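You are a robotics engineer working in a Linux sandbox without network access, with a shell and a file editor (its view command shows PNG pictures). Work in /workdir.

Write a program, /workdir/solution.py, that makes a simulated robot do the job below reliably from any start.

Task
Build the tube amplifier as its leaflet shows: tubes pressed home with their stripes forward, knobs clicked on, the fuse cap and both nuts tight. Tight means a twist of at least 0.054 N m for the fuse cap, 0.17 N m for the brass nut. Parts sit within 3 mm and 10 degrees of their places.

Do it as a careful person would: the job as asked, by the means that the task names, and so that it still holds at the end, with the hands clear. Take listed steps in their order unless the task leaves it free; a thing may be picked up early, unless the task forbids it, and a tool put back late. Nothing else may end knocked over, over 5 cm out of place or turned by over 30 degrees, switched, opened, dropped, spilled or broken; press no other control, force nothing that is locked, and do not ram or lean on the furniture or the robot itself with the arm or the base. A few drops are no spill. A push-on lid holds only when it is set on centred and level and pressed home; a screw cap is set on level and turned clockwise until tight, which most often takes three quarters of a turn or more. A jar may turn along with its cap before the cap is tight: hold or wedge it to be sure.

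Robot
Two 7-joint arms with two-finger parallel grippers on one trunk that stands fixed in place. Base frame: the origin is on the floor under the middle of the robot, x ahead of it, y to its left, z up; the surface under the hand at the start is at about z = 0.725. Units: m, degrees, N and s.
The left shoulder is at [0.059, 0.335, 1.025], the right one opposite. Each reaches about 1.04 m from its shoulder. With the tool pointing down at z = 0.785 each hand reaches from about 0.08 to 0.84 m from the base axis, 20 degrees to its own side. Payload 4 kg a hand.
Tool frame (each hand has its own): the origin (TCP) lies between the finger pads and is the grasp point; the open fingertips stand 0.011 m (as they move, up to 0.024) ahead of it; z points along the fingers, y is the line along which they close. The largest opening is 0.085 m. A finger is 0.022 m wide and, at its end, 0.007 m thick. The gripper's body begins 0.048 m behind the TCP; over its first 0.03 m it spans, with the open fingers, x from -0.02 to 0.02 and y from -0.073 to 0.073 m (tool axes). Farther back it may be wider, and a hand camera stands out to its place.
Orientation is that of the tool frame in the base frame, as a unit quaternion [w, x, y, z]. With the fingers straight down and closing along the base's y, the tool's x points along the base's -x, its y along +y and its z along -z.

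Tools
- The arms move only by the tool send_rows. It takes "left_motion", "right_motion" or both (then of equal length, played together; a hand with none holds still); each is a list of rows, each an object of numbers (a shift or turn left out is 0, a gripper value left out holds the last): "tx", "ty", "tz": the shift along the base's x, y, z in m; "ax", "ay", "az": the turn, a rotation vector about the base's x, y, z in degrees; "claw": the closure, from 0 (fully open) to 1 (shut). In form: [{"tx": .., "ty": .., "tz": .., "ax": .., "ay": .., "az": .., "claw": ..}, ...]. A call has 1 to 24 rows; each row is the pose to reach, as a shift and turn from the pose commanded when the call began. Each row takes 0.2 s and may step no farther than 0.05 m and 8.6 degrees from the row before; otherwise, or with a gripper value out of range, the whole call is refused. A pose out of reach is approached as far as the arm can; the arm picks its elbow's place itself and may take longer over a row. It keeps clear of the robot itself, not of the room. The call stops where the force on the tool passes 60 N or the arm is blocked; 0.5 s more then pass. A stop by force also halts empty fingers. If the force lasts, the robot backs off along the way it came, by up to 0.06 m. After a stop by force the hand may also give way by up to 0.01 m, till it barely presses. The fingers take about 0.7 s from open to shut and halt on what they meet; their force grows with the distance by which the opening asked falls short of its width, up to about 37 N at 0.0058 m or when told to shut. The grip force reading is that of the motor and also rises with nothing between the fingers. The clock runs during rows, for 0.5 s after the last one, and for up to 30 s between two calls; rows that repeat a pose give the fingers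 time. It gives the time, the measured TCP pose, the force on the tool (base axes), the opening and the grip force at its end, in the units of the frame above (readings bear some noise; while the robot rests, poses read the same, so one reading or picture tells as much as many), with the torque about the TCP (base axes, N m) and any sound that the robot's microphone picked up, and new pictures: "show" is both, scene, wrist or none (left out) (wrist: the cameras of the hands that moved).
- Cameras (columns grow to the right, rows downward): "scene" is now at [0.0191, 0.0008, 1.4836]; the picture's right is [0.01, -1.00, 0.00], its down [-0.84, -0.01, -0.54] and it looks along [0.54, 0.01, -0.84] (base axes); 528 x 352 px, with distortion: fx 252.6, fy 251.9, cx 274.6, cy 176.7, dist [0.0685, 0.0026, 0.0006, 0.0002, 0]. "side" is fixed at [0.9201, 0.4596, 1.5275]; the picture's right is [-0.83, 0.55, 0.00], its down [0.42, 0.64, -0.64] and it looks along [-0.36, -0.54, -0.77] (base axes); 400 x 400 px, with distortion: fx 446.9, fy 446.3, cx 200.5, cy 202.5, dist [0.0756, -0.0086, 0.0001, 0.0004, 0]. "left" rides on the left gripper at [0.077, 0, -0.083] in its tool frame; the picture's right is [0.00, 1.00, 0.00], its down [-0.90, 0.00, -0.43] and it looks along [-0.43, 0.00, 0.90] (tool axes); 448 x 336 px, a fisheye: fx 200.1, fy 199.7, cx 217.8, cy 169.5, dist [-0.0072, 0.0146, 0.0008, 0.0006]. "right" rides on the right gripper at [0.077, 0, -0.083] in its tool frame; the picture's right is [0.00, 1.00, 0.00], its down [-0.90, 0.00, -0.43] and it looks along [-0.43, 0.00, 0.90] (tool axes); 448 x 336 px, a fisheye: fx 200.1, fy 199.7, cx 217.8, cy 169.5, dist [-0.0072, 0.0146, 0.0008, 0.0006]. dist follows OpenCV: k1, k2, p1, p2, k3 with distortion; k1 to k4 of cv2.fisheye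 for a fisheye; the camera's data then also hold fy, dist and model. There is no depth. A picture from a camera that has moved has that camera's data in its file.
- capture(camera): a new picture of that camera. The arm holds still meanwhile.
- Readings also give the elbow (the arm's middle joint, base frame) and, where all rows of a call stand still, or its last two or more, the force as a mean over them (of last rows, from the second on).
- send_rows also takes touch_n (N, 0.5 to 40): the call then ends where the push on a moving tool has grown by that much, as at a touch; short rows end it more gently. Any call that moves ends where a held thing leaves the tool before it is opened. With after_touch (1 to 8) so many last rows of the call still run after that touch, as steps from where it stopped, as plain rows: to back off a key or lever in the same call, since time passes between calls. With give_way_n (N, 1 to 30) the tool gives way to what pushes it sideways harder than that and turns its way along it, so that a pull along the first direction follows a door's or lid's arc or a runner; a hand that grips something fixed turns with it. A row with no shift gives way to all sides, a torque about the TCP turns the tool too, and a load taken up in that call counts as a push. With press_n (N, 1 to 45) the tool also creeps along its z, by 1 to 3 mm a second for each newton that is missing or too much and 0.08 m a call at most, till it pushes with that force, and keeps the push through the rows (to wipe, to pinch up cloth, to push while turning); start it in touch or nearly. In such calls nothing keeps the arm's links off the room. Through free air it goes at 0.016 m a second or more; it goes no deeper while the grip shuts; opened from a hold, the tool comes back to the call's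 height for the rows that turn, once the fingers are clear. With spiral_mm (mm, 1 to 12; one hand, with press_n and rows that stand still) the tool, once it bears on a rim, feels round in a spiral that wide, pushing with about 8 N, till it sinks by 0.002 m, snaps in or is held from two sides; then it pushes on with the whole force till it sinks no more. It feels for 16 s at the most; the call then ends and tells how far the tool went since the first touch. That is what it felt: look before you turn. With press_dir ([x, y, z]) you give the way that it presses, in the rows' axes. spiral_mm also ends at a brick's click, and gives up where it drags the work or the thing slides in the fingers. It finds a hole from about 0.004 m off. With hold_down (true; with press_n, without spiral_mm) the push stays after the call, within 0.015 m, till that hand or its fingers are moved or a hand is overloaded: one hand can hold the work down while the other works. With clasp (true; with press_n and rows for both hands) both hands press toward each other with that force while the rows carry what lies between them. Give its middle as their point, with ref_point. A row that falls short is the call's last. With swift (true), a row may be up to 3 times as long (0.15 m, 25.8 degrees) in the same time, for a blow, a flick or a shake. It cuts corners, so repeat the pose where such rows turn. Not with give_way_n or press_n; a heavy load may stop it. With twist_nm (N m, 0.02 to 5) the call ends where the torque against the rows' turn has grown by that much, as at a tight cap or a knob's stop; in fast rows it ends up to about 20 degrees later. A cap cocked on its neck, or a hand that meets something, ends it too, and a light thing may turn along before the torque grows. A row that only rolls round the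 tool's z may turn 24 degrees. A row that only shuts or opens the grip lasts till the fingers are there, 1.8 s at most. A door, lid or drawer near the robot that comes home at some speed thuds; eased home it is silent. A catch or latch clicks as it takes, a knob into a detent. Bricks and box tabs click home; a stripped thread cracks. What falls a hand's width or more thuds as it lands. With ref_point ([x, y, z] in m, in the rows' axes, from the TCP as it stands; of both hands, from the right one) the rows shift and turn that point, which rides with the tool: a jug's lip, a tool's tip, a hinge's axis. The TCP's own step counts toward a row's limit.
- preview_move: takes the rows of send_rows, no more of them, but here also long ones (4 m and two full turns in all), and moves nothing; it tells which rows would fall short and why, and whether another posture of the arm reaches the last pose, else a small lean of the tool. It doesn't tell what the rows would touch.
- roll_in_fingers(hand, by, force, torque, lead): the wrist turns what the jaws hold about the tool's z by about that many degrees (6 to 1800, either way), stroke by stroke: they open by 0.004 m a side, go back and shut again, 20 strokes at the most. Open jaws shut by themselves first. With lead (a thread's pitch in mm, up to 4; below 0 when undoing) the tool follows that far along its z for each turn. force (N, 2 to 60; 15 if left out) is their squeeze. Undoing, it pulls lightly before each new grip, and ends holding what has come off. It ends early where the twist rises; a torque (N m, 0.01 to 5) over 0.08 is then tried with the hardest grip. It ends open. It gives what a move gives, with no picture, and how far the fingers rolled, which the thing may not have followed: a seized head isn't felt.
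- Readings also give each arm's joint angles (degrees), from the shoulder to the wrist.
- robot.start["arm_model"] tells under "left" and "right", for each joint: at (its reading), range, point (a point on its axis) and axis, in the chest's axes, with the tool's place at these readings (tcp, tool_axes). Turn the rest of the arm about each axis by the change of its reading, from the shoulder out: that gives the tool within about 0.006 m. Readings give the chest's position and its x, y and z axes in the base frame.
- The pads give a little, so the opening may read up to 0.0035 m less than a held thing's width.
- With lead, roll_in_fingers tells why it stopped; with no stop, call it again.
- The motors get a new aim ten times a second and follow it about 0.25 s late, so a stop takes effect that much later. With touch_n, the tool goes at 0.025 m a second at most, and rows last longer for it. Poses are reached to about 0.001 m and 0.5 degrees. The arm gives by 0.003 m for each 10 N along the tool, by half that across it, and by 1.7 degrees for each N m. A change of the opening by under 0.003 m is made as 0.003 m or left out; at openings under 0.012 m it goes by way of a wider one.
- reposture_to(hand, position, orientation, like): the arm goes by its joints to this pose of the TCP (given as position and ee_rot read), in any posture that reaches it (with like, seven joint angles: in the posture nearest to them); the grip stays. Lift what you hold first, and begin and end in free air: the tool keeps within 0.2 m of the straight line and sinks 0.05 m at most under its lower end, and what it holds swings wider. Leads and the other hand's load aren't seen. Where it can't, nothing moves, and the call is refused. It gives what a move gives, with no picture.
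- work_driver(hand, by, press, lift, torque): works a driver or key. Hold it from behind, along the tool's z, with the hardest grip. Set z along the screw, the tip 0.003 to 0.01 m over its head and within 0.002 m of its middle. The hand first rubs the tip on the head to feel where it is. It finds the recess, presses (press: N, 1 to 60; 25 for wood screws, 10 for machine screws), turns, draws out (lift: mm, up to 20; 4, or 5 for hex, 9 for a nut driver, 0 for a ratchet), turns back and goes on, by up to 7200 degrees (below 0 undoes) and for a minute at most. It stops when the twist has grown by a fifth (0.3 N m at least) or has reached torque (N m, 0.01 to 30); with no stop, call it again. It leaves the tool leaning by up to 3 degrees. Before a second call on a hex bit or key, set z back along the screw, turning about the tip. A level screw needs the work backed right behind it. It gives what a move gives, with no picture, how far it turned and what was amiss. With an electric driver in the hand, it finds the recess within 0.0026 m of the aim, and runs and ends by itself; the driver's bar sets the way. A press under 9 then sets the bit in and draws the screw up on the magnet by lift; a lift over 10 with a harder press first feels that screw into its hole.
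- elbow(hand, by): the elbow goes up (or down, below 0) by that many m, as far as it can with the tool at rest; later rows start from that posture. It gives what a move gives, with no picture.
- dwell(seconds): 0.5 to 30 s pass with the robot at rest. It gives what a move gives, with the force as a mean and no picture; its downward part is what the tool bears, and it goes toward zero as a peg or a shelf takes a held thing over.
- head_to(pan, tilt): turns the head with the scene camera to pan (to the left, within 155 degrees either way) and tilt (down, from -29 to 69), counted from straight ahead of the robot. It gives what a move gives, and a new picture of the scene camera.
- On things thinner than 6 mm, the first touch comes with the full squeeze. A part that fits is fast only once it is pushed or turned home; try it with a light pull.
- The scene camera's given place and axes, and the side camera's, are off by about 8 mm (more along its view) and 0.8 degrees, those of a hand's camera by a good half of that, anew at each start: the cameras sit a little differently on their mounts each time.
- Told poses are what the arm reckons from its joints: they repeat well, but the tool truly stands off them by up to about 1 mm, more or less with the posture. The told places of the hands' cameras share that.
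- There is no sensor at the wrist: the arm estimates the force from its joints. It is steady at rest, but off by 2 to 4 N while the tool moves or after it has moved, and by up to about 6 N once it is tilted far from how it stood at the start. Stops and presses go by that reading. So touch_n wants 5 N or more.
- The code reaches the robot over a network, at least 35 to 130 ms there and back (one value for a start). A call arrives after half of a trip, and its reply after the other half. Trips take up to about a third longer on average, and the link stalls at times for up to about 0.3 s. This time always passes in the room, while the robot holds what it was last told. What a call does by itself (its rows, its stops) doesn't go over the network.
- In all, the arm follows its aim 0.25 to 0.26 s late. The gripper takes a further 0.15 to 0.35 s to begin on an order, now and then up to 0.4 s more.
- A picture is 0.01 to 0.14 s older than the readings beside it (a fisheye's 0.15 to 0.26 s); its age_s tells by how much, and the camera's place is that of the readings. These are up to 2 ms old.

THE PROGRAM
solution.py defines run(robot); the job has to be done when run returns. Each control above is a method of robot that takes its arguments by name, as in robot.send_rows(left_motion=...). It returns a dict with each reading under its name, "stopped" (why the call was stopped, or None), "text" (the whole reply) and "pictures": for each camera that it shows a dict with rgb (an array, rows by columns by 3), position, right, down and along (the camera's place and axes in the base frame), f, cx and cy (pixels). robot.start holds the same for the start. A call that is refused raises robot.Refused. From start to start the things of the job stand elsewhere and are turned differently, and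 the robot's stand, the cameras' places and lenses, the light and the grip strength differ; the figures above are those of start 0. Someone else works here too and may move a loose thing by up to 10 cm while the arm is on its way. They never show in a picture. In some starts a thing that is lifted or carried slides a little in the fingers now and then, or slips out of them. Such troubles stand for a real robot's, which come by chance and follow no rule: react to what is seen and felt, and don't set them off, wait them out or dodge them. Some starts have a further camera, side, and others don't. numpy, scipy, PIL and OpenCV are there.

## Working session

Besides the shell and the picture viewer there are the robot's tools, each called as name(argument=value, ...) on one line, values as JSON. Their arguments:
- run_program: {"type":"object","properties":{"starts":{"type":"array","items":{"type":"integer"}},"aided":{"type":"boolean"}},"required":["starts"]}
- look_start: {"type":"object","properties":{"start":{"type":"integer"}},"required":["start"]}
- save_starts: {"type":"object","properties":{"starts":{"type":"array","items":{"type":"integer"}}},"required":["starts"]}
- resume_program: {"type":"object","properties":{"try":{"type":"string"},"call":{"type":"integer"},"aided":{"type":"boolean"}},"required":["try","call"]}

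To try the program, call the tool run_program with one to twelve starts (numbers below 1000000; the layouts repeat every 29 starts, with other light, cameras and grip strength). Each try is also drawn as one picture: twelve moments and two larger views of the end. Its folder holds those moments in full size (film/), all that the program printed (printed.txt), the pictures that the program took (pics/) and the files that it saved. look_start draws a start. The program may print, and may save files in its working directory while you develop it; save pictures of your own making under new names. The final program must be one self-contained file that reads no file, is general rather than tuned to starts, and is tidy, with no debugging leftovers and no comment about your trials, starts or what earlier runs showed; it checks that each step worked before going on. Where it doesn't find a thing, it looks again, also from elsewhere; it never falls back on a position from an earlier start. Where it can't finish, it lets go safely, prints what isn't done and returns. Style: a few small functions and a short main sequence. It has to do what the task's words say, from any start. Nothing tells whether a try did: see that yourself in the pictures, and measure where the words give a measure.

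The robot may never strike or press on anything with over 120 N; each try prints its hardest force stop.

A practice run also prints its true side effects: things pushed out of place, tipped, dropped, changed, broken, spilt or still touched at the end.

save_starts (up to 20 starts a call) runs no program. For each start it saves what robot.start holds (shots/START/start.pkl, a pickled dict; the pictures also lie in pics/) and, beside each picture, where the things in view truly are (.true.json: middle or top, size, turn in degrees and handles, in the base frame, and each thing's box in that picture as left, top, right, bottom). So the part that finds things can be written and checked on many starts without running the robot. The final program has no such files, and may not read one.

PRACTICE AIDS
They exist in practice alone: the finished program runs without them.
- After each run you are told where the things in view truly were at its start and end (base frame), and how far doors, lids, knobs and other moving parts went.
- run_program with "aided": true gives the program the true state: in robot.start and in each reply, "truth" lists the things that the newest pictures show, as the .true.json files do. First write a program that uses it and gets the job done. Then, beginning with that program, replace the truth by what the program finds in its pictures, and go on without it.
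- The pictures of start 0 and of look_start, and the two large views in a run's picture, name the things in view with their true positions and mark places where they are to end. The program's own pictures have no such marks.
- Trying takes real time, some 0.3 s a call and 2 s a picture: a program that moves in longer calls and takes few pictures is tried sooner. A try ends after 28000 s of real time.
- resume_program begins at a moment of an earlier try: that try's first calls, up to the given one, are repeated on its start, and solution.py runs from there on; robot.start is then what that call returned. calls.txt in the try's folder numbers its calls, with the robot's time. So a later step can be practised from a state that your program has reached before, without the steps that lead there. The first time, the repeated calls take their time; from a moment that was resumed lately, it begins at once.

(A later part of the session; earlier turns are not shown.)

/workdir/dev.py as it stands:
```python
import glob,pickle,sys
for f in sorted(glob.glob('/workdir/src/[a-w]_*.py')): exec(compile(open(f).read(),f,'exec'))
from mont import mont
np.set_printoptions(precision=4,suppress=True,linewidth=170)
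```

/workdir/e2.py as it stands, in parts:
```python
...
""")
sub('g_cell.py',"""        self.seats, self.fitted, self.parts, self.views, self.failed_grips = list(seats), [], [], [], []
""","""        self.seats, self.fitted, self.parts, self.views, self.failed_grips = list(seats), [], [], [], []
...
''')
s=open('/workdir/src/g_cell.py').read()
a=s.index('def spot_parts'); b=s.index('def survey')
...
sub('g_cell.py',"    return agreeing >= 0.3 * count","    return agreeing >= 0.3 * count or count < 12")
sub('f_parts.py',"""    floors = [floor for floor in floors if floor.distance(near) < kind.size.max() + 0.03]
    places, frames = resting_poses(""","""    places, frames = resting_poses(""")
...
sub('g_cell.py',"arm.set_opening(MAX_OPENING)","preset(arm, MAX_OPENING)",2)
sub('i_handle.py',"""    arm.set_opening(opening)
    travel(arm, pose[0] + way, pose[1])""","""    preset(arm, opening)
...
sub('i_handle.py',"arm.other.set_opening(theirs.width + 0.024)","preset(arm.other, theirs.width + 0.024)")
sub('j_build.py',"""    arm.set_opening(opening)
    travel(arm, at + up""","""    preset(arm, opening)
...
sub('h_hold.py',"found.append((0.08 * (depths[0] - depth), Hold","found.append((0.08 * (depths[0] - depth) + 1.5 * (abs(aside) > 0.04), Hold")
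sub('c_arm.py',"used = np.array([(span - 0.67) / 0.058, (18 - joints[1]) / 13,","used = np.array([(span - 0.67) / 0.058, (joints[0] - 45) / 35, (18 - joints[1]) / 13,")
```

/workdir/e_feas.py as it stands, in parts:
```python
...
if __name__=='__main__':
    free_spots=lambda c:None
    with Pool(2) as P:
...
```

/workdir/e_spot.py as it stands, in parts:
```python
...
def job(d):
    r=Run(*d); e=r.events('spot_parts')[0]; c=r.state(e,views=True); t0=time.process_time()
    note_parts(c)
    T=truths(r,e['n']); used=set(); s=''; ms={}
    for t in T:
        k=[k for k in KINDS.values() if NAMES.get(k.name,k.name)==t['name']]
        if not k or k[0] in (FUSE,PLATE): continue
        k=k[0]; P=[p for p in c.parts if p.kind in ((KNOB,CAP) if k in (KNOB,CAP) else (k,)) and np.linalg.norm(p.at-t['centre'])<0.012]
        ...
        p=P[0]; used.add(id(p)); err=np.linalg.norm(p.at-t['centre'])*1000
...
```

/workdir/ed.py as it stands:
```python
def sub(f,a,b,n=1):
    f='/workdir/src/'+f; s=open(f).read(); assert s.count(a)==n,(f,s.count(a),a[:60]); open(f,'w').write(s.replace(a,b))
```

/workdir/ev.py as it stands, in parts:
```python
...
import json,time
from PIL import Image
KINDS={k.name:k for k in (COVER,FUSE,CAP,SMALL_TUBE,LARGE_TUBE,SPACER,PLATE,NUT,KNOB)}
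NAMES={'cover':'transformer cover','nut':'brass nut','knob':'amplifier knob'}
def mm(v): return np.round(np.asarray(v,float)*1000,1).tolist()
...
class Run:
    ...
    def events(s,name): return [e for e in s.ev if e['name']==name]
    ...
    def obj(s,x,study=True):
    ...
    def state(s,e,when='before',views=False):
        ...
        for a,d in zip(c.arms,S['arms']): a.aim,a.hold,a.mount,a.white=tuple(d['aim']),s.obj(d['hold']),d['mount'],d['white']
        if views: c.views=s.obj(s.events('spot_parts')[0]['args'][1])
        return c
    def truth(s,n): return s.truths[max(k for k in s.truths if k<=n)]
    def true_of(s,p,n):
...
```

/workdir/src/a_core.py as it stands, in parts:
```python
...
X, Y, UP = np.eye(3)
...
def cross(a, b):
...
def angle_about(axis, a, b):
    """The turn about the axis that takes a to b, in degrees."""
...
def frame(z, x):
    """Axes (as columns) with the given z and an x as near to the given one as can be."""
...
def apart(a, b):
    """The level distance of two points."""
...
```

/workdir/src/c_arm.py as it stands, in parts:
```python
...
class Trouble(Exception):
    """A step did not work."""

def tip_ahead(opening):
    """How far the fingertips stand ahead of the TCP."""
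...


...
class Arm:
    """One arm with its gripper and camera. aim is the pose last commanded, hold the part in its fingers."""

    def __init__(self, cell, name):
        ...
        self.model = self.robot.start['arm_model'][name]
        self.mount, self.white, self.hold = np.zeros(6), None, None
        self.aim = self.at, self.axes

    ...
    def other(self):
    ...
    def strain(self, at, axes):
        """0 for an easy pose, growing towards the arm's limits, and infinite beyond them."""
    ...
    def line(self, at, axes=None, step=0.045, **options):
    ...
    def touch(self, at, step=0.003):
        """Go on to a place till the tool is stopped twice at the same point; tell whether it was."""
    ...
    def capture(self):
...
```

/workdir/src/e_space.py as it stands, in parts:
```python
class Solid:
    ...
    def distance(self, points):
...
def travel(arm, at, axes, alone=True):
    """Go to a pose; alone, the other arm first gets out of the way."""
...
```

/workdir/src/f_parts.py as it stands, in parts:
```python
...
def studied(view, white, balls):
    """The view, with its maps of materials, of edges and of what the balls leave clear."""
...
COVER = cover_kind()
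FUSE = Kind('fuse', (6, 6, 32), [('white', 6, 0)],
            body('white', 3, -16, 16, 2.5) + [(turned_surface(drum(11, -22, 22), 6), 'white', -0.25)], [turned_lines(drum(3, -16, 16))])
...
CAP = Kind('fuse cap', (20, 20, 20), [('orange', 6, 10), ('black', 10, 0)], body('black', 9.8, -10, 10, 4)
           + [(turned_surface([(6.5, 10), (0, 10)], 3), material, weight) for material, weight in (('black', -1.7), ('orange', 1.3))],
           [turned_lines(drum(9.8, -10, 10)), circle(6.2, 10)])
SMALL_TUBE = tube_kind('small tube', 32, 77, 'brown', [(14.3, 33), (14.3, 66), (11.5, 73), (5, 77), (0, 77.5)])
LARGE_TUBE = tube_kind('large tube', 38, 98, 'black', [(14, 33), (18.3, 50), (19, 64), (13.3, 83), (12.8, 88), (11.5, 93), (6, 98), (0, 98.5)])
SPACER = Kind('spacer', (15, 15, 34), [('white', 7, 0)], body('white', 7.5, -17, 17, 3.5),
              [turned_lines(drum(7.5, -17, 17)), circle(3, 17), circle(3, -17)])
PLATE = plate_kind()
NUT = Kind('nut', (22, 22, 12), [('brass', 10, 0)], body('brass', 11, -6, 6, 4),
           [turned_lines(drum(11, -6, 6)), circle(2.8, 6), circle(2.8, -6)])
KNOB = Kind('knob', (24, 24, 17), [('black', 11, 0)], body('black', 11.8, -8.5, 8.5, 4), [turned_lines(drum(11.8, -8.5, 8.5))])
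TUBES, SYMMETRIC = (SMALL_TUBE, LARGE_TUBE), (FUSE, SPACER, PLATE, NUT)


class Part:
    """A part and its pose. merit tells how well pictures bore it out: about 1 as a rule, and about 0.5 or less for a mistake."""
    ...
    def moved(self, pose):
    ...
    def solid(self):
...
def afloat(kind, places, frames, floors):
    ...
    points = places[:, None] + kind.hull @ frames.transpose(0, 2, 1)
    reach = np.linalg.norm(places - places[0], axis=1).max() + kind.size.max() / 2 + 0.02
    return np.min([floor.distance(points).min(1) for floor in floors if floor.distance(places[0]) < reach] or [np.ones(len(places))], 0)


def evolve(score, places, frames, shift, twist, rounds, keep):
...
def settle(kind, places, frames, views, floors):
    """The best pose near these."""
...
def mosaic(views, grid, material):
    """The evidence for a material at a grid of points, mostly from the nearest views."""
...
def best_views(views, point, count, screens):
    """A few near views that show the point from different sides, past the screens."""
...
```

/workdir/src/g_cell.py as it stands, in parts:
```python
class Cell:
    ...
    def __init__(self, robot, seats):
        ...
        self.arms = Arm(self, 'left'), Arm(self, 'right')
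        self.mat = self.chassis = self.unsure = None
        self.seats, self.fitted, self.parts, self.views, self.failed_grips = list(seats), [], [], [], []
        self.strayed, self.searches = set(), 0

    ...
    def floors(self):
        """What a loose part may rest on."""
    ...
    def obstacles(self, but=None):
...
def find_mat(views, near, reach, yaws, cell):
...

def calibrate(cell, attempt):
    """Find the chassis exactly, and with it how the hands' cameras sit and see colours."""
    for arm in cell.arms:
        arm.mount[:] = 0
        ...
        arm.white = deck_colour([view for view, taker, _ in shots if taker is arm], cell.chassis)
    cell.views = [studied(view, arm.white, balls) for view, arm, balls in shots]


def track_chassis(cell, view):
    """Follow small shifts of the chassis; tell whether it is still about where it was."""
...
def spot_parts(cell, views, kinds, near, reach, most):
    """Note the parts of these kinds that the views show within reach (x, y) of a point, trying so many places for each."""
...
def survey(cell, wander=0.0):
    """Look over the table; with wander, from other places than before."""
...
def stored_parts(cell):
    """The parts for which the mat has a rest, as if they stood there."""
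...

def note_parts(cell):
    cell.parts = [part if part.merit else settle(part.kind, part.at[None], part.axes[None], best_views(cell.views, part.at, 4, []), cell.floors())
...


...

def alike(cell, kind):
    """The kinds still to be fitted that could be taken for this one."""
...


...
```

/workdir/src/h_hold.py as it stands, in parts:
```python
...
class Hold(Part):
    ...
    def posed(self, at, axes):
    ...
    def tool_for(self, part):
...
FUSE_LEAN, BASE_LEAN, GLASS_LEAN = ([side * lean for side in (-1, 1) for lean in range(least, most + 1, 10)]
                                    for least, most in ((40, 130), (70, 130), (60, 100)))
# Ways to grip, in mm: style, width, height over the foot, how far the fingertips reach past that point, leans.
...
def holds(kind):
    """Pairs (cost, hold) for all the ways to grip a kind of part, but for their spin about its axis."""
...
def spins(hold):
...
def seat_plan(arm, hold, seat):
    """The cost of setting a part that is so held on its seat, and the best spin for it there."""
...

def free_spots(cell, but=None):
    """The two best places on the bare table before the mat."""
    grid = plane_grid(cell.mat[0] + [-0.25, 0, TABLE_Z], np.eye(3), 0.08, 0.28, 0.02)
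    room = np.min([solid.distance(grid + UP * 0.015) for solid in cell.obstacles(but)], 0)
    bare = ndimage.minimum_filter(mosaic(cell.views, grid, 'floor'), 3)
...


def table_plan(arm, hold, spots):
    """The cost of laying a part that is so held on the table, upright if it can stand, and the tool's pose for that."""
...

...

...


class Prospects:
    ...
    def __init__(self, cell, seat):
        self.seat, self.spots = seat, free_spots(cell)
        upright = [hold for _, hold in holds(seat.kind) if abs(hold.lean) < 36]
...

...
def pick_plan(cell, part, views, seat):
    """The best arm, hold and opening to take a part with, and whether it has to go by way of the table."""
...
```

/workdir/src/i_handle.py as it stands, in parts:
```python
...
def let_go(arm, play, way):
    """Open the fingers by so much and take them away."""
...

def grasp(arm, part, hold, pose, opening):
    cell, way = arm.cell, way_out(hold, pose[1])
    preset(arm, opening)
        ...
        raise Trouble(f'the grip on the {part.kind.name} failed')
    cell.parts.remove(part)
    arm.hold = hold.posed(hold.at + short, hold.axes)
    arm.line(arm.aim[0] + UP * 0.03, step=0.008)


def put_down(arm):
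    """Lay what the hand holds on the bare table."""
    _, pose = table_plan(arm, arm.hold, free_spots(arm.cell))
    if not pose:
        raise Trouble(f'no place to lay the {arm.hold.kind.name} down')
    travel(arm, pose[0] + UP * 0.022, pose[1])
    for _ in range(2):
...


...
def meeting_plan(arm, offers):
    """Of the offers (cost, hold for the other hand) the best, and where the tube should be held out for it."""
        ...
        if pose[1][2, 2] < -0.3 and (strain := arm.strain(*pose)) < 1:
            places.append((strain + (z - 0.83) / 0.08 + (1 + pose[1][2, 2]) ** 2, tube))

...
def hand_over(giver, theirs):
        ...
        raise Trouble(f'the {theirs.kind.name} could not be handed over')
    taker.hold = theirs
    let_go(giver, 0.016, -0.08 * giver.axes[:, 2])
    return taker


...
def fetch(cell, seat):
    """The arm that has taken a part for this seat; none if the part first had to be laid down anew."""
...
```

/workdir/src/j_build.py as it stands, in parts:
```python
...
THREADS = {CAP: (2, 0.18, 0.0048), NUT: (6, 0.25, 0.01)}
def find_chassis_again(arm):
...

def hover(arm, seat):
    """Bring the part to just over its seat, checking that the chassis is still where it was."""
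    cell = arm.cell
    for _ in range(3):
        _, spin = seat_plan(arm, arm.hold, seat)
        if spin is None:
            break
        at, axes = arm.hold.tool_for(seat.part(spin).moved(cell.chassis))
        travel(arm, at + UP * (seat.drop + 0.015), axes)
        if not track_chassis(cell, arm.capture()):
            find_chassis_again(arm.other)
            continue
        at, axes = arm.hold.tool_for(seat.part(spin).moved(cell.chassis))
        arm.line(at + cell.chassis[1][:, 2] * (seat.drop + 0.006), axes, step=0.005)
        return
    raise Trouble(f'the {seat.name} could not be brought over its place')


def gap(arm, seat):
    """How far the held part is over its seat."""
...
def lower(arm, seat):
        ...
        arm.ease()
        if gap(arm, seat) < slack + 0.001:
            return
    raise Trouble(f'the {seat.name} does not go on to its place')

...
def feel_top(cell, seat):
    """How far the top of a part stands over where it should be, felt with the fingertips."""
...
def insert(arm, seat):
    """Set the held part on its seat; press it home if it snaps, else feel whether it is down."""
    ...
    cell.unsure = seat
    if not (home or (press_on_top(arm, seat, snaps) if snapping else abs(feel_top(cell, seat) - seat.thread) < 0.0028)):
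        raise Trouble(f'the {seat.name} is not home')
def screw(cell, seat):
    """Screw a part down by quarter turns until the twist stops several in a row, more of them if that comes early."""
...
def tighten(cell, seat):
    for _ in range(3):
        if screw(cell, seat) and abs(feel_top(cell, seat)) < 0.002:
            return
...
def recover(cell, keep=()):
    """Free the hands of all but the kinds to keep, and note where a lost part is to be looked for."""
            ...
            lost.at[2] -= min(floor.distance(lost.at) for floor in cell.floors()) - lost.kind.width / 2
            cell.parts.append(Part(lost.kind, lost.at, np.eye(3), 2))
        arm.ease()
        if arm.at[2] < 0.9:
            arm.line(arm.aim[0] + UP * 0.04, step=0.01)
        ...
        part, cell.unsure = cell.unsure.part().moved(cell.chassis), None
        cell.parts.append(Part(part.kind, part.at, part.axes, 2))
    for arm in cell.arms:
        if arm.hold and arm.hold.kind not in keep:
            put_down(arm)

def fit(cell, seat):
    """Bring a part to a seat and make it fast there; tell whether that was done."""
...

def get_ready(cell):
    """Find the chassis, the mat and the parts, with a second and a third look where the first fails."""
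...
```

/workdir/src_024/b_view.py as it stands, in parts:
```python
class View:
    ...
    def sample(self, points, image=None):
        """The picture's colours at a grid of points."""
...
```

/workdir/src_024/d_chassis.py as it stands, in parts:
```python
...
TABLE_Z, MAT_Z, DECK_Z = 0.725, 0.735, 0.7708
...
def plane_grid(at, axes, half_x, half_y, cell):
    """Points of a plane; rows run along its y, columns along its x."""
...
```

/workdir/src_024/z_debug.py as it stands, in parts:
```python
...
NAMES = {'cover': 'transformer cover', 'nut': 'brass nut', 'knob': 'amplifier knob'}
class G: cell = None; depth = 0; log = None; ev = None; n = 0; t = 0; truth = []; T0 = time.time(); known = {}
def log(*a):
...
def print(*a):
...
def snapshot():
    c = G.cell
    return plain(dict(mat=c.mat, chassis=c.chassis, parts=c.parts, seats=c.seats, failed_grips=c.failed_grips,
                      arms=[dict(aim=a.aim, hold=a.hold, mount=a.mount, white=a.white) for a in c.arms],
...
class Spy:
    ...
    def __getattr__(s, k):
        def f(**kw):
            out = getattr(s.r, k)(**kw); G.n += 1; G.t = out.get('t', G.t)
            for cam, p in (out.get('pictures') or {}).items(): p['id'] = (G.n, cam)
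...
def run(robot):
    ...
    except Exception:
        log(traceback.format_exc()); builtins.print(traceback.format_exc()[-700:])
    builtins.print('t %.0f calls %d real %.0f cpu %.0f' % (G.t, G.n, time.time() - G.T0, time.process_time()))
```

```bash
cd /workdir && cat > e3.py <<'EOF'
from ed import sub
sub('c_arm.py','''def tip_ahead(opening):''','''class Fast(Exception):
    """A part that was to be taken off its seat sits fast there."""


def tip_ahead(opening):''')
sub('c_arm.py','''hold the part in its fingers."""''','''hold the part in its fingers,
    and source the pose in which it picked that up."""''')
sub('c_arm.py',"self.mount, self.white, self.hold = np.zeros(6), None, None","self.mount, self.white, self.hold, self.source = np.zeros(6), None, None, None")
sub('i_handle.py',"""    cell.parts.remove(part)
    arm.hold = hold.posed(hold.at + short, hold.axes)
""","""    cell.parts.remove(part)
    arm.hold, arm.source = hold.posed(hold.at + short, hold.axes), pose
    if apart(part.at, seat.part().moved(cell.chassis).at) < 0.004 and part.kind in FASTENED and arm.touch(arm.aim[0] + UP * 0.012, 0.002):
        arm.line(*pose, step=0.002, touch_n=8)
        let_go(arm, opening - hold.width, way)
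        raise Fast
""")
sub('i_handle.py',"def grasp(arm, part, hold, pose, opening):","def grasp(arm, part, hold, pose, opening, seat):")
sub('i_handle.py',"grasp(arm, part, hold, pose, opening)\n","grasp(arm, part, hold, pose, opening, seat)\n")
sub('f_parts.py',"TUBES, SYMMETRIC = (SMALL_TUBE, LARGE_TUBE), (FUSE, SPACER, PLATE, NUT)","TUBES, SYMMETRIC = (SMALL_TUBE, LARGE_TUBE), (FUSE, SPACER, PLATE, NUT)\nFASTENED = TUBES + (KNOB, CAP, NUT)")
sub('i_handle.py','''    """Lay what the hand holds on the bare table."""
    _, pose = table_plan(arm, arm.hold, free_spots(arm.cell))
    if not pose:
        raise Trouble(f'no place to lay the {arm.hold.kind.name} down')
''','''    """Lay what the hand holds on the bare table, or else where it came from."""
    pose = table_plan(arm, arm.hold, free_spots(arm.cell))[1] or arm.source
''')
sub('i_handle.py',"""    taker.hold = theirs
""","""    taker.hold, taker.source = theirs, None
""")
sub('i_handle.py',"""    pose = table_plan(arm, arm.hold, free_spots(arm.cell))[1] or arm.source
""","""    pose = table_plan(arm, arm.hold, free_spots(arm.cell, 2))[1] or table_plan(arm, arm.hold, free_spots(arm.cell, 8))[1] or arm.source
    if not pose:
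        raise Trouble(f'no place to lay the {arm.hold.kind.name} down')
""")
s=open('/workdir/src/h_hold.py').read()
a=s.index('def free_spots'); b=s.index('def table_plan')
s=s[:a]+'''def free_spots(cell, count):
    """The best places on the bare table before the mat."""
    grid = plane_grid(cell.mat[0] + [-0.25, 0, TABLE_Z], np.eye(3), 0.08, 0.28, 0.02)
    room = np.min([solid.distance(grid + UP * 0.015) for solid in cell.obstacles()], 0)
    bare = ndimage.minimum_filter(cell.bare.sample(grid), 3)
    score = np.minimum(room, 0.11) + 0.05 * np.minimum(bare, 0) - 0.25 * np.hypot(grid[..., 0] - 0.42, 0.5 * grid[..., 1])
    spots = []
    for _ in range(count):
        spots.append(grid.reshape(-1, 3)[score.argmax()])
        score -= np.linalg.norm(grid - spots[-1], axis=2) < 0.1
    return spots


'''+s[b:]
s=s.replace("""    grid = plane_grid(cell.mat[0] + [-0.25, 0, TABLE_Z], np.eye(3), 0.08, 0.28, 0.02)
    room""","""    grid, bare = cell.table
    room""").replace("""    bare = ndimage.minimum_filter(cell.bare.sample(grid), 3)
""","")
s=s.replace("seat, free_spots(cell)","seat, free_spots(cell, 2)")
open('/workdir/src/h_hold.py','w').write(s)
sub('g_cell.py',"self.mat = self.chassis = self.unsure = None","self.mat = self.chassis = self.table = self.unsure = None")
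sub('g_cell.py',"self.seats, self.fitted, self.parts, self.views, self.failed_grips = list(seats), [], [], [], []","self.seats, self.fitted, self.parts, self.failed_grips = list(seats), [], [], []")
sub('g_cell.py',"self.strayed, self.searches = set(), 0","self.strayed, self.searches, self.troubles = set(), 0, 0")
sub('g_cell.py',"    cell.views = [studied(view, arm.white, balls) for view, arm, balls in shots]","    return [studied(view, arm.white, balls) for view, arm, balls in shots]")
sub('g_cell.py','''and see colours."""''','''and see colours. Gives the views."""''')
s=open('/workdir/src/g_cell.py').read()
a=s.index('def note_parts'); b=s.index('def alike')
s=s[:a]+'''def note_parts(cell, views):
    cell.parts = [part if part.merit else settle(part.kind, part.at[None], part.axes[None], best_views(views, part.at, 4, []), cell.floors())
                  for part in stored_parts(cell)]
    spot_parts(cell, views, [COVER, SMALL_TUBE, LARGE_TUBE, NUT, KNOB, CAP, SPACER], cell.mat[0], (0.33, 0.45), 6)


def take_stock(cell, views):
    """Find the mat exactly, the parts on and round it, and where the table before it is bare."""
    views = views + survey(cell)
    cell.mat = find_mat(views, cell.mat[0], 0.035, angle_about(UP, X, cell.mat[1][:, 0]) + np.arange(-3, 3.1, 0.5), 0.0015)
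    grid = plane_grid(cell.mat[0] + [-0.25, 0, TABLE_Z], np.eye(3), 0.08, 0.28, 0.02)
    cell.table = grid, ndimage.minimum_filter(mosaic(views, grid, 'floor'), 3)
    note_parts(cell, views)


'''+s[b:]
open('/workdir/src/g_cell.py','w').write(s)
sub('j_build.py',"""            calibrate(cell, attempt)
            return take_stock(cell)""","""            return take_stock(cell, calibrate(cell, attempt))""")
# meetings
sub('i_handle.py',"places.append((strain + (z - 0.83) / 0.08 + (1 + pose[1][2, 2]) ** 2, tube))",
 "places.append((strain + (z - 0.83) / 0.08 + (1 + pose[1][2, 2]) ** 2 + arm.cell.troubles * arm.cell.random.random(), tube))")
# hover
s=open('/workdir/src/j_build.py').read()
a=s.index('def hover'); b=s.index('def gap')
s=s[:a]+'''def hover(arm, seat):
    """Bring the part to just over its seat, checking that the chassis is still where it was."""
    cell = arm.cell
    for found_anew in (False, True):
        _, spin = seat_plan(arm, arm.hold, seat)
        if spin is None:
            raise Trouble(f'the {seat.name} cannot be brought over its place')
        at, axes = arm.hold.tool_for(seat.part(spin).moved(cell.chassis))
        travel(arm, at + UP * (seat.drop + 0.015), axes)
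        if track_chassis(cell, arm.capture()) or found_anew:
            break
        find_chassis_again(arm.other)
    at, axes = arm.hold.tool_for(seat.part(spin).moved(cell.chassis))
    arm.line(at + cell.chassis[1][:, 2] * (seat.drop + 0.006), axes, step=0.005)


'''+s[b:]
open('/workdir/src/j_build.py','w').write(s)
sub('j_build.py',"""        if gap(arm, seat) < slack + 0.001:
            return
""","""        if gap(arm, seat) < (slack + 0.001 if seat.kind in FASTENED else 0.012):
            return
""")
sub('j_build.py',"abs(feel_top(cell, seat) - seat.thread) < 0.0028)","abs(feel_top(cell, seat) - seat.thread) < 0.004)")
sub('j_build.py',"if screw(cell, seat) and abs(feel_top(cell, seat)) < 0.002:","if screw(cell, seat) and feel_top(cell, seat) < 0.0025:")
sub('j_build.py',"""            cell.parts.append(Part(lost.kind, lost.at, np.eye(3), 2))
""","""            cell.parts.append(Part(lost.kind, lost.at, np.eye(3), 2))
            cell.strayed.add(lost.kind)
""")
sub('j_build.py',"""        cell.parts.append(Part(part.kind, part.at, part.axes, 2))
""","""        cell.parts.append(Part(part.kind, part.at, part.axes, 2))
        cell.strayed.add(part.kind)
""")
s=open('/workdir/src/j_build.py').read()
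a=s.index('def fit('); b=s.index('def get_ready')
s=s[:a]+'''def place(cell, seat):
    """Bring a part to a seat; tell whether one is there now."""
    try:
        arm = fetch(cell, seat)
    except Fast:
        return True
    if arm:
        insert(arm, seat)
    return bool(arm)


def fit(cell, seat):
    """Bring a part to a seat and make it fast there; tell whether that was done."""
    cell.troubles = 0
    for _ in range(12):
        try:
            if cell.troubles:
                recover(cell, TUBES if cell.troubles % 3 else ())
            if place(cell, seat):
                if seat.kind in THREADS:
                    tighten(cell, seat)
                return True
        except (Trouble, cell.robot.Refused) as trouble:
            print(f'{seat.name}: {trouble}')
            cell.troubles += 1
    return False


'''+s[b:]
open('/workdir/src/j_build.py','w').write(s)
EOF
python e3.py && sed -i 's/^def place(cell, seat)/def mount_part(cell, seat)/; s/if place(cell, seat):/if mount_part(cell, seat):/' src/j_build.py && python - <<'EOF'
s=open('/workdir/ev.py').read()
s=s.replace("""        if views: c.views=s.obj(s.events('spot_parts')[0]['args'][1])
""","""        if c.mat:
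            g=plane_grid(c.mat[0]+[-0.25,0,TABLE_Z],np.eye(3),0.08,0.28,0.02); c.table=S.get('table') or (g,np.ones(g.shape[:2]))
        c.strayed={KINDS[k] for k in S.get('strayed',())}
        if views: c.views=s.obj(s.events('spot_parts')[0]['args'][1])
""").replace("from PIL import Image","from PIL import Image\ncv2.setNumThreads(1)")
open('/workdir/ev.py','w').write(s)
s=open('/workdir/e_spot.py').read().replace("note_parts(c)","note_parts(c,c.views)"); open('/workdir/e_spot.py','w').write(s)
s=open('/workdir/e_feas.py').read().replace("free_spots=lambda c:None","free_spots=lambda c,n:None"); open('/workdir/e_feas.py','w').write(s)
s=open('/workdir/src/z_debug.py').read()
s=s.replace("failed_grips=c.failed_grips,","failed_grips=c.failed_grips, table=c.table, strayed=[k.name for k in c.strayed],")
s=s.replace("""            out = getattr(s.r, k)(**kw); G.n""","""            if G.t > CAP_T: raise SystemError('time cap')
            out = getattr(s.r, k)(**kw); G.n""")
s=s.replace("class G:","CAP_T = 4300\nimport resource\nclass G:")
s=s.replace("real %.0f cpu %.0f' % (G.t, G.n, time.time() - G.T0, time.process_time()))","real %.0f cpu %.0f rss %d' % (G.t, G.n, time.time() - G.T0, time.process_time(), resource.getrusage(resource.RUSAGE_SELF).ru_maxrss // 1024))")
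s=s.replace("builtins.print(traceback.format_exc()[-700:])","builtins.print(traceback.format_exc()[-300:])")
open('/workdir/src/z_debug.py','w').write(s)
EOF
python e_spot.py 24/45 24/34 24/36 24/29 24/31 24/32 24/38 24/40 24/49 24/55 22/13 22/16 22/5 22/8 22/20 22/7 22/21 22/23 22/28 21/19 | cut -c1-260
```

```text
Still running in the background as job /tmp/bash_jobs.1000/b1234ff0c30b (pid 31621).
```

```bash
cat /tmp/bash_jobs.1000/b1234ff0c30b/std{out,err}
```

```text
45 cpu70: MISS spacer@[68, -22, 75]/0; FALSE large tube[84, -43, 74]0.65 spacer[82, -15, 73]0.60 knob[84, -41, 73]0.49 spacer[56, -44, 73]0.48 spacer[57, -41, 74]0.47 fuse cap[84, -41, 74]0.46
34 cpu72: FALSE large tube[78, -46, 77]0.79 spacer[78, -21, 73]0.59 spacer[51, -49, 73]0.45
36 cpu70: small tube() e7 t71/54 m0.76; FALSE large tube[79, -46, 77]0.78 knob[92, -47, 74]0.47
29 cpu69: MISS spacer@[56, -24, 75]/0; MISS spacer@[52, -21, 75]/0; FALSE large tube[83, -43, 74]0.63 large tube[80, 19, 79]0.62 fuse cap[79, 18, 75]0.81 spacer[76, -24, 75]0.64 knob[84, -41, 74]0.49 spacer[56, -45, 74]0.48 fuse cap[83, -41, 74]0.46
31 cpu72: MISS spacer@[69, -18, 75]/0; MISS spacer@[59, -23, 75]/0; FALSE large tube[81, -42, 74]0.56 knob[79, -41, 74]0.49 spacer[51, -42, 74]0.46 knob[91, -41, 74]0.46 spacer[51, -45, 73]0.45
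32 cpu71: cover() e3 t77/15 m0.84; MISS spacer@[64, -14, 75]/0; MISS spacer@[49, -27, 75]/0; FALSE large tube[88, -51, 74]0.86 large tube[78, -51, 77]0.77 spacer[78, -29, 74]0.69 spacer[79, 9, 73]0.57
38 cpu64: cover() e1 t179/0 m1.01; MISS spacer@[62, -28, 75]/0; MISS spacer@[51, -27, 75]/0; knob() e6 t2/31 m0.88; FALSE large tube[79, -46, 77]0.75 fuse cap[49, 30, 74]0.58 spacer[73, -8, 74]0.54 knob[49, 30, 73]0.50
40 cpu71: cover() e3 t91/0 m0.94; MISS spacer@[56, -26, 75]/0; MISS spacer@[74, -19, 75]/0; FALSE large tube[78, -45, 77]0.82 large tube[88, -46, 74]0.72 knob[57, 25, 75]0.50 fuse cap[57, 26, 75]0.45
49 cpu70: MISS spacer@[68, -24, 75]/0; MISS spacer@[75, -16, 75]/0; knob(fuse) e1 t91/93 m0.89; FALSE large tube[83, -41, 77]0.72 knob[84, -41, 74]0.48
55 cpu74: MISS spacer@[57, -15, 75]/0; FALSE large tube[78, -36, 77]0.69 knob[79, -36, 74]0.47
13 cpu63: MISS spacer@[52, -23, 75]/0; knob() e5 t3/30 m0.93; FALSE large tube[78, -44, 74]0.62 spacer[77, -15, 73]0.58 knob[79, -41, 74]0.47
16 cpu63: cover() e4 t3/90 m0.67; MISS spacer@[68, -22, 75]/0; FALSE large tube[83, -41, 77]0.69 spacer[82, -15, 74]0.59 knob[84, -41, 74]0.48
5 cpu65: FALSE large tube[88, -46, 74]0.81 large tube[79, -46, 77]0.77 spacer[78, -21, 73]0.72
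8 cpu68: MISS spacer@[74, -33, 74]/0; FALSE large tube[78, -45, 77]0.79
20 cpu61: MISS spacer@[68, -24, 75]/0; MISS spacer@[75, -16, 75]/0; knob(fuse) e2 t173/0 m0.91; knob(fuse) e1 t93/93 m0.95; FALSE large tube[83, -41, 77]0.92
7 cpu55: spacer() e5 t17/0 m0.87; small tube() e5 t71/54 m0.76; FALSE large tube[79, -46, 77]0.68 spacer[73, -2, 74]0.54 spacer[51, -50, 73]0.53 knob[79, -46, 74]0.47 fuse cap[79, -46, 73]0.46
21 cpu59: cover() e5 t100/15 m1.01; large tube() e11 t89/86 m0.57; MISS small tube@[72, 18, 77]/92; fuse cap(knob) e0 t79/87 m0.83; FALSE large tube[83, -41, 77]0.87 small tube[63, -47, 76]0.46 fuse cap[82, 13, 74]0.50 knob[82, 13, 74]0.49
23 cpu60: MISS spacer@[60, -24, 75]/0; spacer() e7 t79/73 m0.61; nut() e5 t1/30 m0.90; FALSE large tube[78, -51, 77]0.79 large tube[73, 10, 79]0.59 spacer[51, -55, 74]0.54
28 cpu68: MISS spacer@[67, -36, 75]/0; FALSE large tube[78, -55, 77]0.83 fuse cap[91, -56, 74]0.50 knob[91, -56, 74]0.47
19 cpu70: MISS spacer@[76, -34, 75]/0; FALSE large tube[93, -51, 74]0.82 large tube[83, -51, 77]0.71 knob[84, -51, 74]0.49
```

```bash
cd /workdir && python - <<'EOF'
from ed import sub
sub('f_parts.py',"""    reach = np.linalg.norm(places - places[0], axis=1).max() + kind.size.max() / 2 + 0.02
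    return np.min([floor.distance(points).min(1) for floor in floors if floor.distance(places[0]) < reach] or [np.ones(len(places))], 0)
""","""    reach = np.linalg.norm(places - places[0], axis=1).max() + kind.size.max() / 2
    near = [floor for floor in floors if floor.distance(np.r_[places[0, :2], floor.at[2]]) < reach]
    return np.min([floor.distance(points).min(1) for floor in near or floors], 0)
""")
EOF
timeout 570 python e_spot.py 24/45 24/29 24/31 24/32 24/38 24/40 24/49 22/16 22/8 22/21 22/23 22/28 21/19 22/20 | cut -c1-260
```

```text
45 cpu68: FALSE large tube[93, -41, 74]0.82 large tube[84, -43, 74]0.65 spacer[82, -15, 73]0.60 fuse cap[97, -45, 74]0.50 knob[84, -41, 73]0.49 spacer[57, -41, 74]0.47 fuse cap[84, -41, 74]0.46 spacer[56, -39, 74]0.46
29 cpu70: FALSE large tube[93, -41, 74]0.80 large tube[83, -43, 74]0.63 large tube[80, 19, 79]0.62 fuse cap[97, -44, 74]0.53 knob[84, -41, 74]0.49 spacer[56, -45, 74]0.48 fuse cap[83, -41, 74]0.46
31 cpu69: FALSE large tube[88, -41, 74]0.83 large tube[81, -42, 74]0.56 knob[79, -41, 74]0.49 spacer[51, -45, 73]0.45
32 cpu68: cover() e3 t77/15 m0.84; FALSE large tube[88, -51, 74]0.86 large tube[78, -51, 77]0.77 spacer[78, -29, 74]0.69 spacer[79, 9, 73]0.57
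38 cpu72: cover() e1 t179/0 m1.01; knob() e6 t2/31 m0.88; FALSE large tube[88, -46, 74]0.82 large tube[79, -46, 77]0.75 fuse cap[49, 30, 74]0.58 knob[49, 30, 73]0.50
40 cpu76: cover() e3 t91/0 m0.94; FALSE large tube[78, -45, 77]0.82 large tube[88, -46, 74]0.72 knob[57, 25, 75]0.50 fuse cap[57, 26, 75]0.45
49 cpu76: knob(fuse) e1 t91/93 m0.89; FALSE large tube[93, -42, 74]0.83 large tube[83, -41, 77]0.72 large tube[85, -41, 74]0.56 knob[83, -41, 74]0.48
16 cpu75: cover() e4 t3/90 m0.67; FALSE large tube[93, -42, 74]0.83 large tube[83, -41, 77]0.69 large tube[85, -41, 74]0.53 spacer[82, -15, 74]0.59 fuse cap[98, -45, 74]0.55 knob[97, -45, 74]0.54 spacer[83, -5, 74]0.51 knob[84, -41, 74]0.48 spacer[83, 1, 74]0.
8 cpu83: FALSE large tube[78, -45, 77]0.79 large tube[87, -46, 75]0.74
21 cpu81: cover() e5 t100/15 m1.01; large tube() e11 t89/86 m0.57; MISS small tube@[72, 18, 77]/92; fuse cap(knob) e0 t79/87 m0.83; FALSE large tube[83, -41, 77]0.87 large tube[93, -41, 74]0.83 small tube[63, -47, 76]0.46 fuse cap[82, 13, 74]0.50 knob[82, 13, 
23 cpu83: spacer() e7 t79/73 m0.61; nut() e5 t1/30 m0.90; FALSE large tube[88, -51, 74]0.84 large tube[78, -51, 77]0.79 large tube[73, 10, 79]0.59 spacer[51, -55, 74]0.54 fuse cap[92, -56, 74]0.50
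28 cpu82: FALSE large tube[88, -56, 75]0.88 large tube[78, -55, 77]0.83
19 cpu82: FALSE large tube[93, -51, 74]0.82 large tube[83, -51, 77]0.71 large tube[86, -51, 74]0.62 knob[84, -51, 74]0.49
20 cpu82: knob(fuse) e2 t173/0 m0.91; knob(fuse) e1 t93/93 m0.95; FALSE large tube[83, -41, 77]0.92 large tube[93, -41, 74]0.80 knob[97, -43, 74]0.46 fuse cap[97, -44, 74]0.45
```

```bash
cd /workdir && cat > t10.py <<'EOF'
from ev import *
from multiprocessing import Pool
def job(a):
    s,ai=a
    r=Run(24,s); e=r.events('meeting_plan')[0]; c=r.state(e); arm=c.arms[ai]; seat=c.seats[0]; out=''
    for x in c.arms: x.hold=None
    for kind in TUBES:
        for cost,h in holds(kind):
            if cost>0 or (h.style=='top' and abs(round(h.lean))!=30): continue
            arm.hold=h; t0=time.process_time()
            if h.style=='base': offers=[(abs(e.lean)/10,e) for _,o in holds(kind) if o.style=='top' and abs(o.lean)<15 for e in spins(o)]
            else: offers=[(abs(o.lean-90)/30,e) for k,o in holds(kind) if o.style=='base' and k==0 and 65<o.lean<115 for e in spins(o)[::2]]
            try:
                th,tube=meeting_plan(arm,offers); p,q=h.tool_for(tube),th.tool_for(tube)
                st=max(arm.strain(*p),arm.other.strain(*q))
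                out+=' %s%s%d:%.1f'%(kind.name[0],h.style[0],round(h.lean),st) if st>0.6 else ''
            except Trouble: out+=' %s%s%d:FAIL'%(kind.name[0],h.style[0],round(h.lean))
    return '%d %s'%(s,arm.name)+out
def job2(s):
    r=Run(24,s); out=str(s)
    for e in r.events('pick_plan'):
        if e['args'][1][1]!='guard plate': continue
        c=r.state(e); _,part,views,seat=r.obj(e['args']); part=next(p for p in c.parts if np.allclose(p.at,part.at))
        roll=np.degrees(part.axes[2,1])
        if abs(part.axes[2, 1]) < 0.14: part.axes = frame(cross(part.axes[:, 0], cross(UP, part.axes[:, 0])), part.axes[:, 0])
        try: arm,h,pose,op,st=pick_plan(c,part,views,seat); out+=' | x%.3f roll %.1f %s lean %.0f aside %.0f strain %.1f staged %s'%(part.at[0],roll,arm.name,h.lean,(h.axes.T@h.at)[0]*1000,arm.strain(*pose),st)
        except Trouble: out+=' | FAIL roll %.1f'%roll
        if len(out)>250: break
    return out
if __name__=='__main__':
    with Pool(2) as P:
        for s in P.imap(job2,[29,45,49,34,55]): print(s,flush=True)
        for s in P.imap(job,[(36,0),(36,1),(49,0),(49,1)]): print(s,flush=True)
EOF
timeout 570 python t10.py
```

```text
29 | x0.753 roll -2.5 left lean -30 aside -20 strain 0.9 staged False | x0.753 roll -4.2 right lean 20 aside -33 strain 0.7 staged True | x0.754 roll -1.0 left lean -30 aside -20 strain 0.9 staged False | x0.409 roll -0.0 right lean 0 aside 27 strain 0.0 staged False
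45 | x0.754 roll 3.4 left lean -30 aside 20 strain 0.8 staged False | x0.754 roll 2.9 left lean -30 aside 20 strain 0.8 staged False | x0.754 roll 2.7 left lean -30 aside 20 strain 0.8 staged False | x0.754 roll 2.5 left lean -30 aside 20 strain 0.8 staged False
49 | x0.752 roll -1.2 right lean -30 aside -20 strain 0.8 staged False
34 | x0.704 roll -0.4 right lean 0 aside -27 strain 0.2 staged False | x0.558 roll 1.0 right lean 0 aside -27 strain 0.0 staged False | x0.558 roll -0.2 right lean 0 aside -27 strain 0.0 staged False | x0.558 roll 0.6 right lean 0 aside -27 strain 0.0 staged False
55 | x0.700 roll 1.3 left lean 0 aside 27 strain 0.4 staged False | x0.555 roll 0.0 left lean 0 aside -27 strain 0.0 staged False
36 left sg-100:FAIL sg80:0.6 sg90:0.7 sg100:FAIL lg80:0.6 lg90:0.7 lg100:0.8
36 right sg-100:FAIL sg80:0.6 sg90:0.8 sg100:FAIL lg80:0.8 lg90:0.7 lg100:0.7
49 left sg-100:FAIL sg80:0.8 sg90:0.8 sg100:FAIL lg80:0.8 lg90:0.8 lg100:0.9
49 right sg-100:FAIL sg80:1.0 sg90:0.7 sg100:FAIL lg90:0.7 lg100:0.8
```

```bash
cd /workdir && sed -i 's/((40, 130), (70, 130), (60, 100))/((40, 130), (70, 130), (60, 90))/' src/h_hold.py && cat stripestat.py && python stripestat.py 024 2>&1 | cut -c1-200 | head -70
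```

```text
import re,glob,sys
for f in sorted(glob.glob('runs/%s_start*/log.txt'%sys.argv[1])):
    out=[]; last=None
    for l in open(f):
        m=re.search(r'< track_chassis.*<hold (\w+) tube.*tilt (\d+)/(\d+) yaw (-?\d+)/(-?\d+)',l)
        if m: out.append('%s%s:%+d'%(l.split()[0][1:],m[1][0],(int(m[4])-int(m[5])+180)%360-180))
        if '> find_keyway' in l: out.append('KEY')
    print(f[14:-8],' '.join(out))
29 302s:+2 380s:+0 438l:+5 491l:+1
31 333s:+1 400s:-2 465l:+2 525l:-7
32 304s:+2 373s:+1 429l:+3 488l:-1
34 323s:+3 403s:+2 456l:+0 510l:+0
36 394s:-1 487s:+0 623l:+2 690l:+2
38 287s:+1 357s:+7 414l:-2 470l:-4
40 
41 
45 520s:-1 589s:+0 671l:-1 848l:+2
49 332s:+1 465s:+0 530l:-1 650l:+0
55 351s:+2 405s:+0 458l:+0 513l:+0
```

```bash
cd /workdir && cat > t11.py <<'EOF'
from ev import *
for s,n in ((31,525),(38,357),(29,438),(38,470),(34,456),(55,405)):
    r=Run(24,s); e=max((e for e in r.events('read_stripe') if e['n']<n),key=lambda e:e['n']); c=r.state(e,'after'); arm=r.obj(e['args'][0]); h=arm.hold
    print(s,n,h.kind.name,arm.name,'lean %.1f'%h.lean,mm(h.at))
    calls={x['n']:x for x in r.events('call')}
    for k in sorted(r.truths):
        if e['n0']<=k<=n+1:
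            o=calls[max(j for j in calls if j<=k)]['out']; c.reply=o; p=h.moved((arm.at,arm.axes)); t=r.true_of(p,k)
            if t: print('   ',k,'err',mm(p.at-t['centre']),'tilt %.1f/%s'%(p.tilt,t['tilt']),'yawx %.1f yawy %.1f / %s'%(angle_about(UP,X,p.axes[:,0]),angle_about(UP,Y,p.axes[:,1]),t['yaw']),'w',arm.opening)
print(t)
EOF
python t11.py
```

```text
31 525 large tube left lean 0.7 [-1.2, 0.0, 28.2]
    502 err [-1.0, -0.5, -0.3] tilt 54.2/55 yawx -126.7 yawy -125.6 / -126.0 w 0.0381
    505 err [-0.6, -1.0, -0.8] tilt 54.7/55 yawx -62.1 yawy -91.8 / -62.0 w 0.0381
    508 err [0.1, -1.2, -0.2] tilt 54.9/56 yawx -30.3 yawy -19.8 / -30.0 w 0.0381
    511 err [-0.2, -0.7, -1.2] tilt 55.6/56 yawx 7.9 yawy 35.8 / 8.0 w 0.0381
    514 err [-0.2, -0.5, -1.1] tilt 55.5/55 yawx 86.2 yawy 66.3 / 86.0 w 0.0381
    517 err [-0.8, -0.7, -0.5] tilt 55.2/54 yawx 132.9 yawy 110.8 / 133.0 w 0.0381
    520 err [-0.3, -0.7, -0.9] tilt 54.5/54 yawx 163.0 yawy -171.5 / 163.0 w 0.0381
    525 err [-0.2, -0.3, -1.6] tilt 2.0/2 yawx 17.6 yawy 17.6 / 25.0 w 0.0375
38 357 small tube right lean -1.0 [1.4, 0.0, 28.8]
    333 err [-0.8, -0.4, 0.1] tilt 34.0/35 yawx -175.5 yawy 179.5 / -176.0 w 0.029
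    336 err [-0.6, 0.5, 1.0] tilt 34.1/34 yawx 137.1 yawy 128.2 / 137.0 w 0.029
    339 err [-0.4, 1.0, 0.4] tilt 33.5/32 yawx 78.6 yawy 85.6 / 80.0 w 0.029
    342 err [0.5, 0.7, 0.4] tilt 32.5/31 yawx 29.7 yawy 35.4 / 31.0 w 0.029
    345 err [-0.2, 0.1, 0.5] tilt 32.2/31 yawx -13.5 yawy -22.1 / -13.0 w 0.029
    348 err [0.4, 0.6, 0.7] tilt 32.3/33 yawx -66.1 yawy -68.2 / -65.0 w 0.029
    351 err [0.2, 0.6, 0.7] tilt 33.4/35 yawx -122.3 yawy -112.0 / -122.0 w 0.029
    357 err [-0.8, 0.2, 0.3] tilt 1.8/2 yawx -160.5 yawy -160.5 / -167.0 w 0.0287
29 438 large tube left lean 11.9 [-1.9, 0.0, 24.6]
    415 err [0.1, 0.8, 0.3] tilt 44.2/45 yawx 169.2 yawy 164.2 / 165.0 w 0.0377
    418 err [-0.8, 0.9, 0.2] tilt 54.0/53 yawx 132.9 yawy 105.5 / 127.0 w 0.0377
    421 err [0.2, 0.4, -0.0] tilt 60.3/59 yawx 55.8 yawy 69.6 / 48.0 w 0.0377
    424 err [0.5, 0.6, -0.2] tilt 59.3/58 yawx -6.2 yawy 28.7 / -8.0 w 0.0377
    427 err [-0.0, -0.0, 0.6] tilt 51.7/51 yawx -39.9 yawy -47.0 / -42.0 w 0.0377
    430 err [0.7, -0.3, 0.9] tilt 41.8/42 yawx -83.3 yawy -98.3 / -88.0 w 0.0377
    434 err [0.0, 0.3, 0.5] tilt 37.1/38 yawx -142.8 yawy -132.1 / -148.0 w 0.0377
    438 err [0.1, 0.2, 0.5] tilt 0.2/1 yawx -90.3 yawy -90.3 / -95.0 w 0.0377
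38 470 large tube left lean -0.7 [-1.1, 0.0, 27.2]
    447 err [-0.5, -1.7, -0.6] tilt 55.6/56 yawx 161.4 yawy -171.9 / 163.0 w 0.038
    450 err [0.0, -1.1, -0.7] tilt 54.6/56 yawx 131.6 yawy 110.3 / 133.0 w 0.038
    453 err [-1.0, -1.0, -0.0] tilt 54.4/55 yawx 84.4 yawy 65.8 / 86.0 w 0.038
    456 err [-0.9, -0.7, -0.5] tilt 54.4/55 yawx 8.0 yawy 35.2 / 9.0 w 0.038
    459 err [-0.7, -0.8, -0.3] tilt 54.7/54 yawx -29.5 yawy -20.9 / -30.0 w 0.038
    462 err [-0.7, -0.3, -0.4] tilt 55.4/54 yawx -61.4 yawy -92.0 / -61.0 w 0.038
    466 err [-1.3, -0.3, -1.4] tilt 55.6/55 yawx -128.6 yawy -125.9 / -127.0 w 0.038
    470 err [-0.0, 0.2, -1.8] tilt 2.2/3 yawx -160.4 yawy -160.4 / -156.0 w 0.038
34 456 large tube left lean -0.5 [0.8, 0.0, 25.5]
    434 err [-1.5, 0.1, 1.1] tilt 55.4/55 yawx -164.4 yawy -133.9 / -163.0 w 0.038
    437 err [-1.5, 0.4, 1.0] tilt 54.8/55 yawx 164.1 yawy 153.5 / 165.0 w 0.038
    440 err [-0.3, 0.8, 0.8] tilt 54.4/56 yawx 125.4 yawy 98.9 / 126.0 w 0.038
    443 err [-0.1, 0.7, -0.1] tilt 54.6/56 yawx 48.8 yawy 68.7 / 48.0 w 0.038
    446 err [-0.2, 0.8, 1.1] tilt 55.0/55 yawx 2.9 yawy 23.6 / 2.0 w 0.038
    449 err [-0.5, -0.2, 1.8] tilt 55.5/54 yawx -27.5 yawy -54.7 / -28.0 w 0.038
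    452 err [-0.9, -0.1, 1.2] tilt 55.6/54 yawx -81.6 yawy -94.0 / -82.0 w 0.038
    456 err [0.2, -1.0, 1.5] tilt 0.1/1 yawx -89.6 yawy -89.6 / -90.0 w 0.038
55 405 small tube left lean 0.4 [-1.0, 0.0, 32.1]
    383 err [0.2, 0.4, -0.8] tilt 54.6/54 yawx -167.2 yawy -138.6 / -167.0 w 0.0288
    386 err [0.4, -0.3, -0.2] tilt 54.9/55 yawx 162.0 yawy 146.6 / 163.0 w 0.0288
    389 err [-0.1, -0.7, -0.6] tilt 55.1/55 yawx 120.4 yawy 95.7 / 121.0 w 0.0288
    392 err [0.4, 0.2, -0.6] tilt 55.7/56 yawx 41.4 yawy 65.7 / 42.0 w 0.0288
    395 err [0.0, 0.1, -0.6] tilt 55.4/56 yawx -1.1 yawy 16.6 / -1.0 w 0.0288
    398 err [-0.3, 0.2, -0.6] tilt 55.1/55 yawx -31.6 yawy -60.0 / -32.0 w 0.0288
    401 err [0.1, -0.3, -0.4] tilt 54.4/54 yawx -89.5 yawy -96.6 / -89.0 w 0.0288
    405 err [0.5, -0.3, -0.6] tilt 0.2/0 yawx -93.0 yawy -93.0 / -93.0 w 0.0288
{'name': 'small tube', 'centre': [0.552, 0.054, 0.838], 'size': [0.032, 0.032, 0.077], 'yaw': -93.0, 'tilt': 0, 'foot_top_z': [0.799, 0.876]}
```

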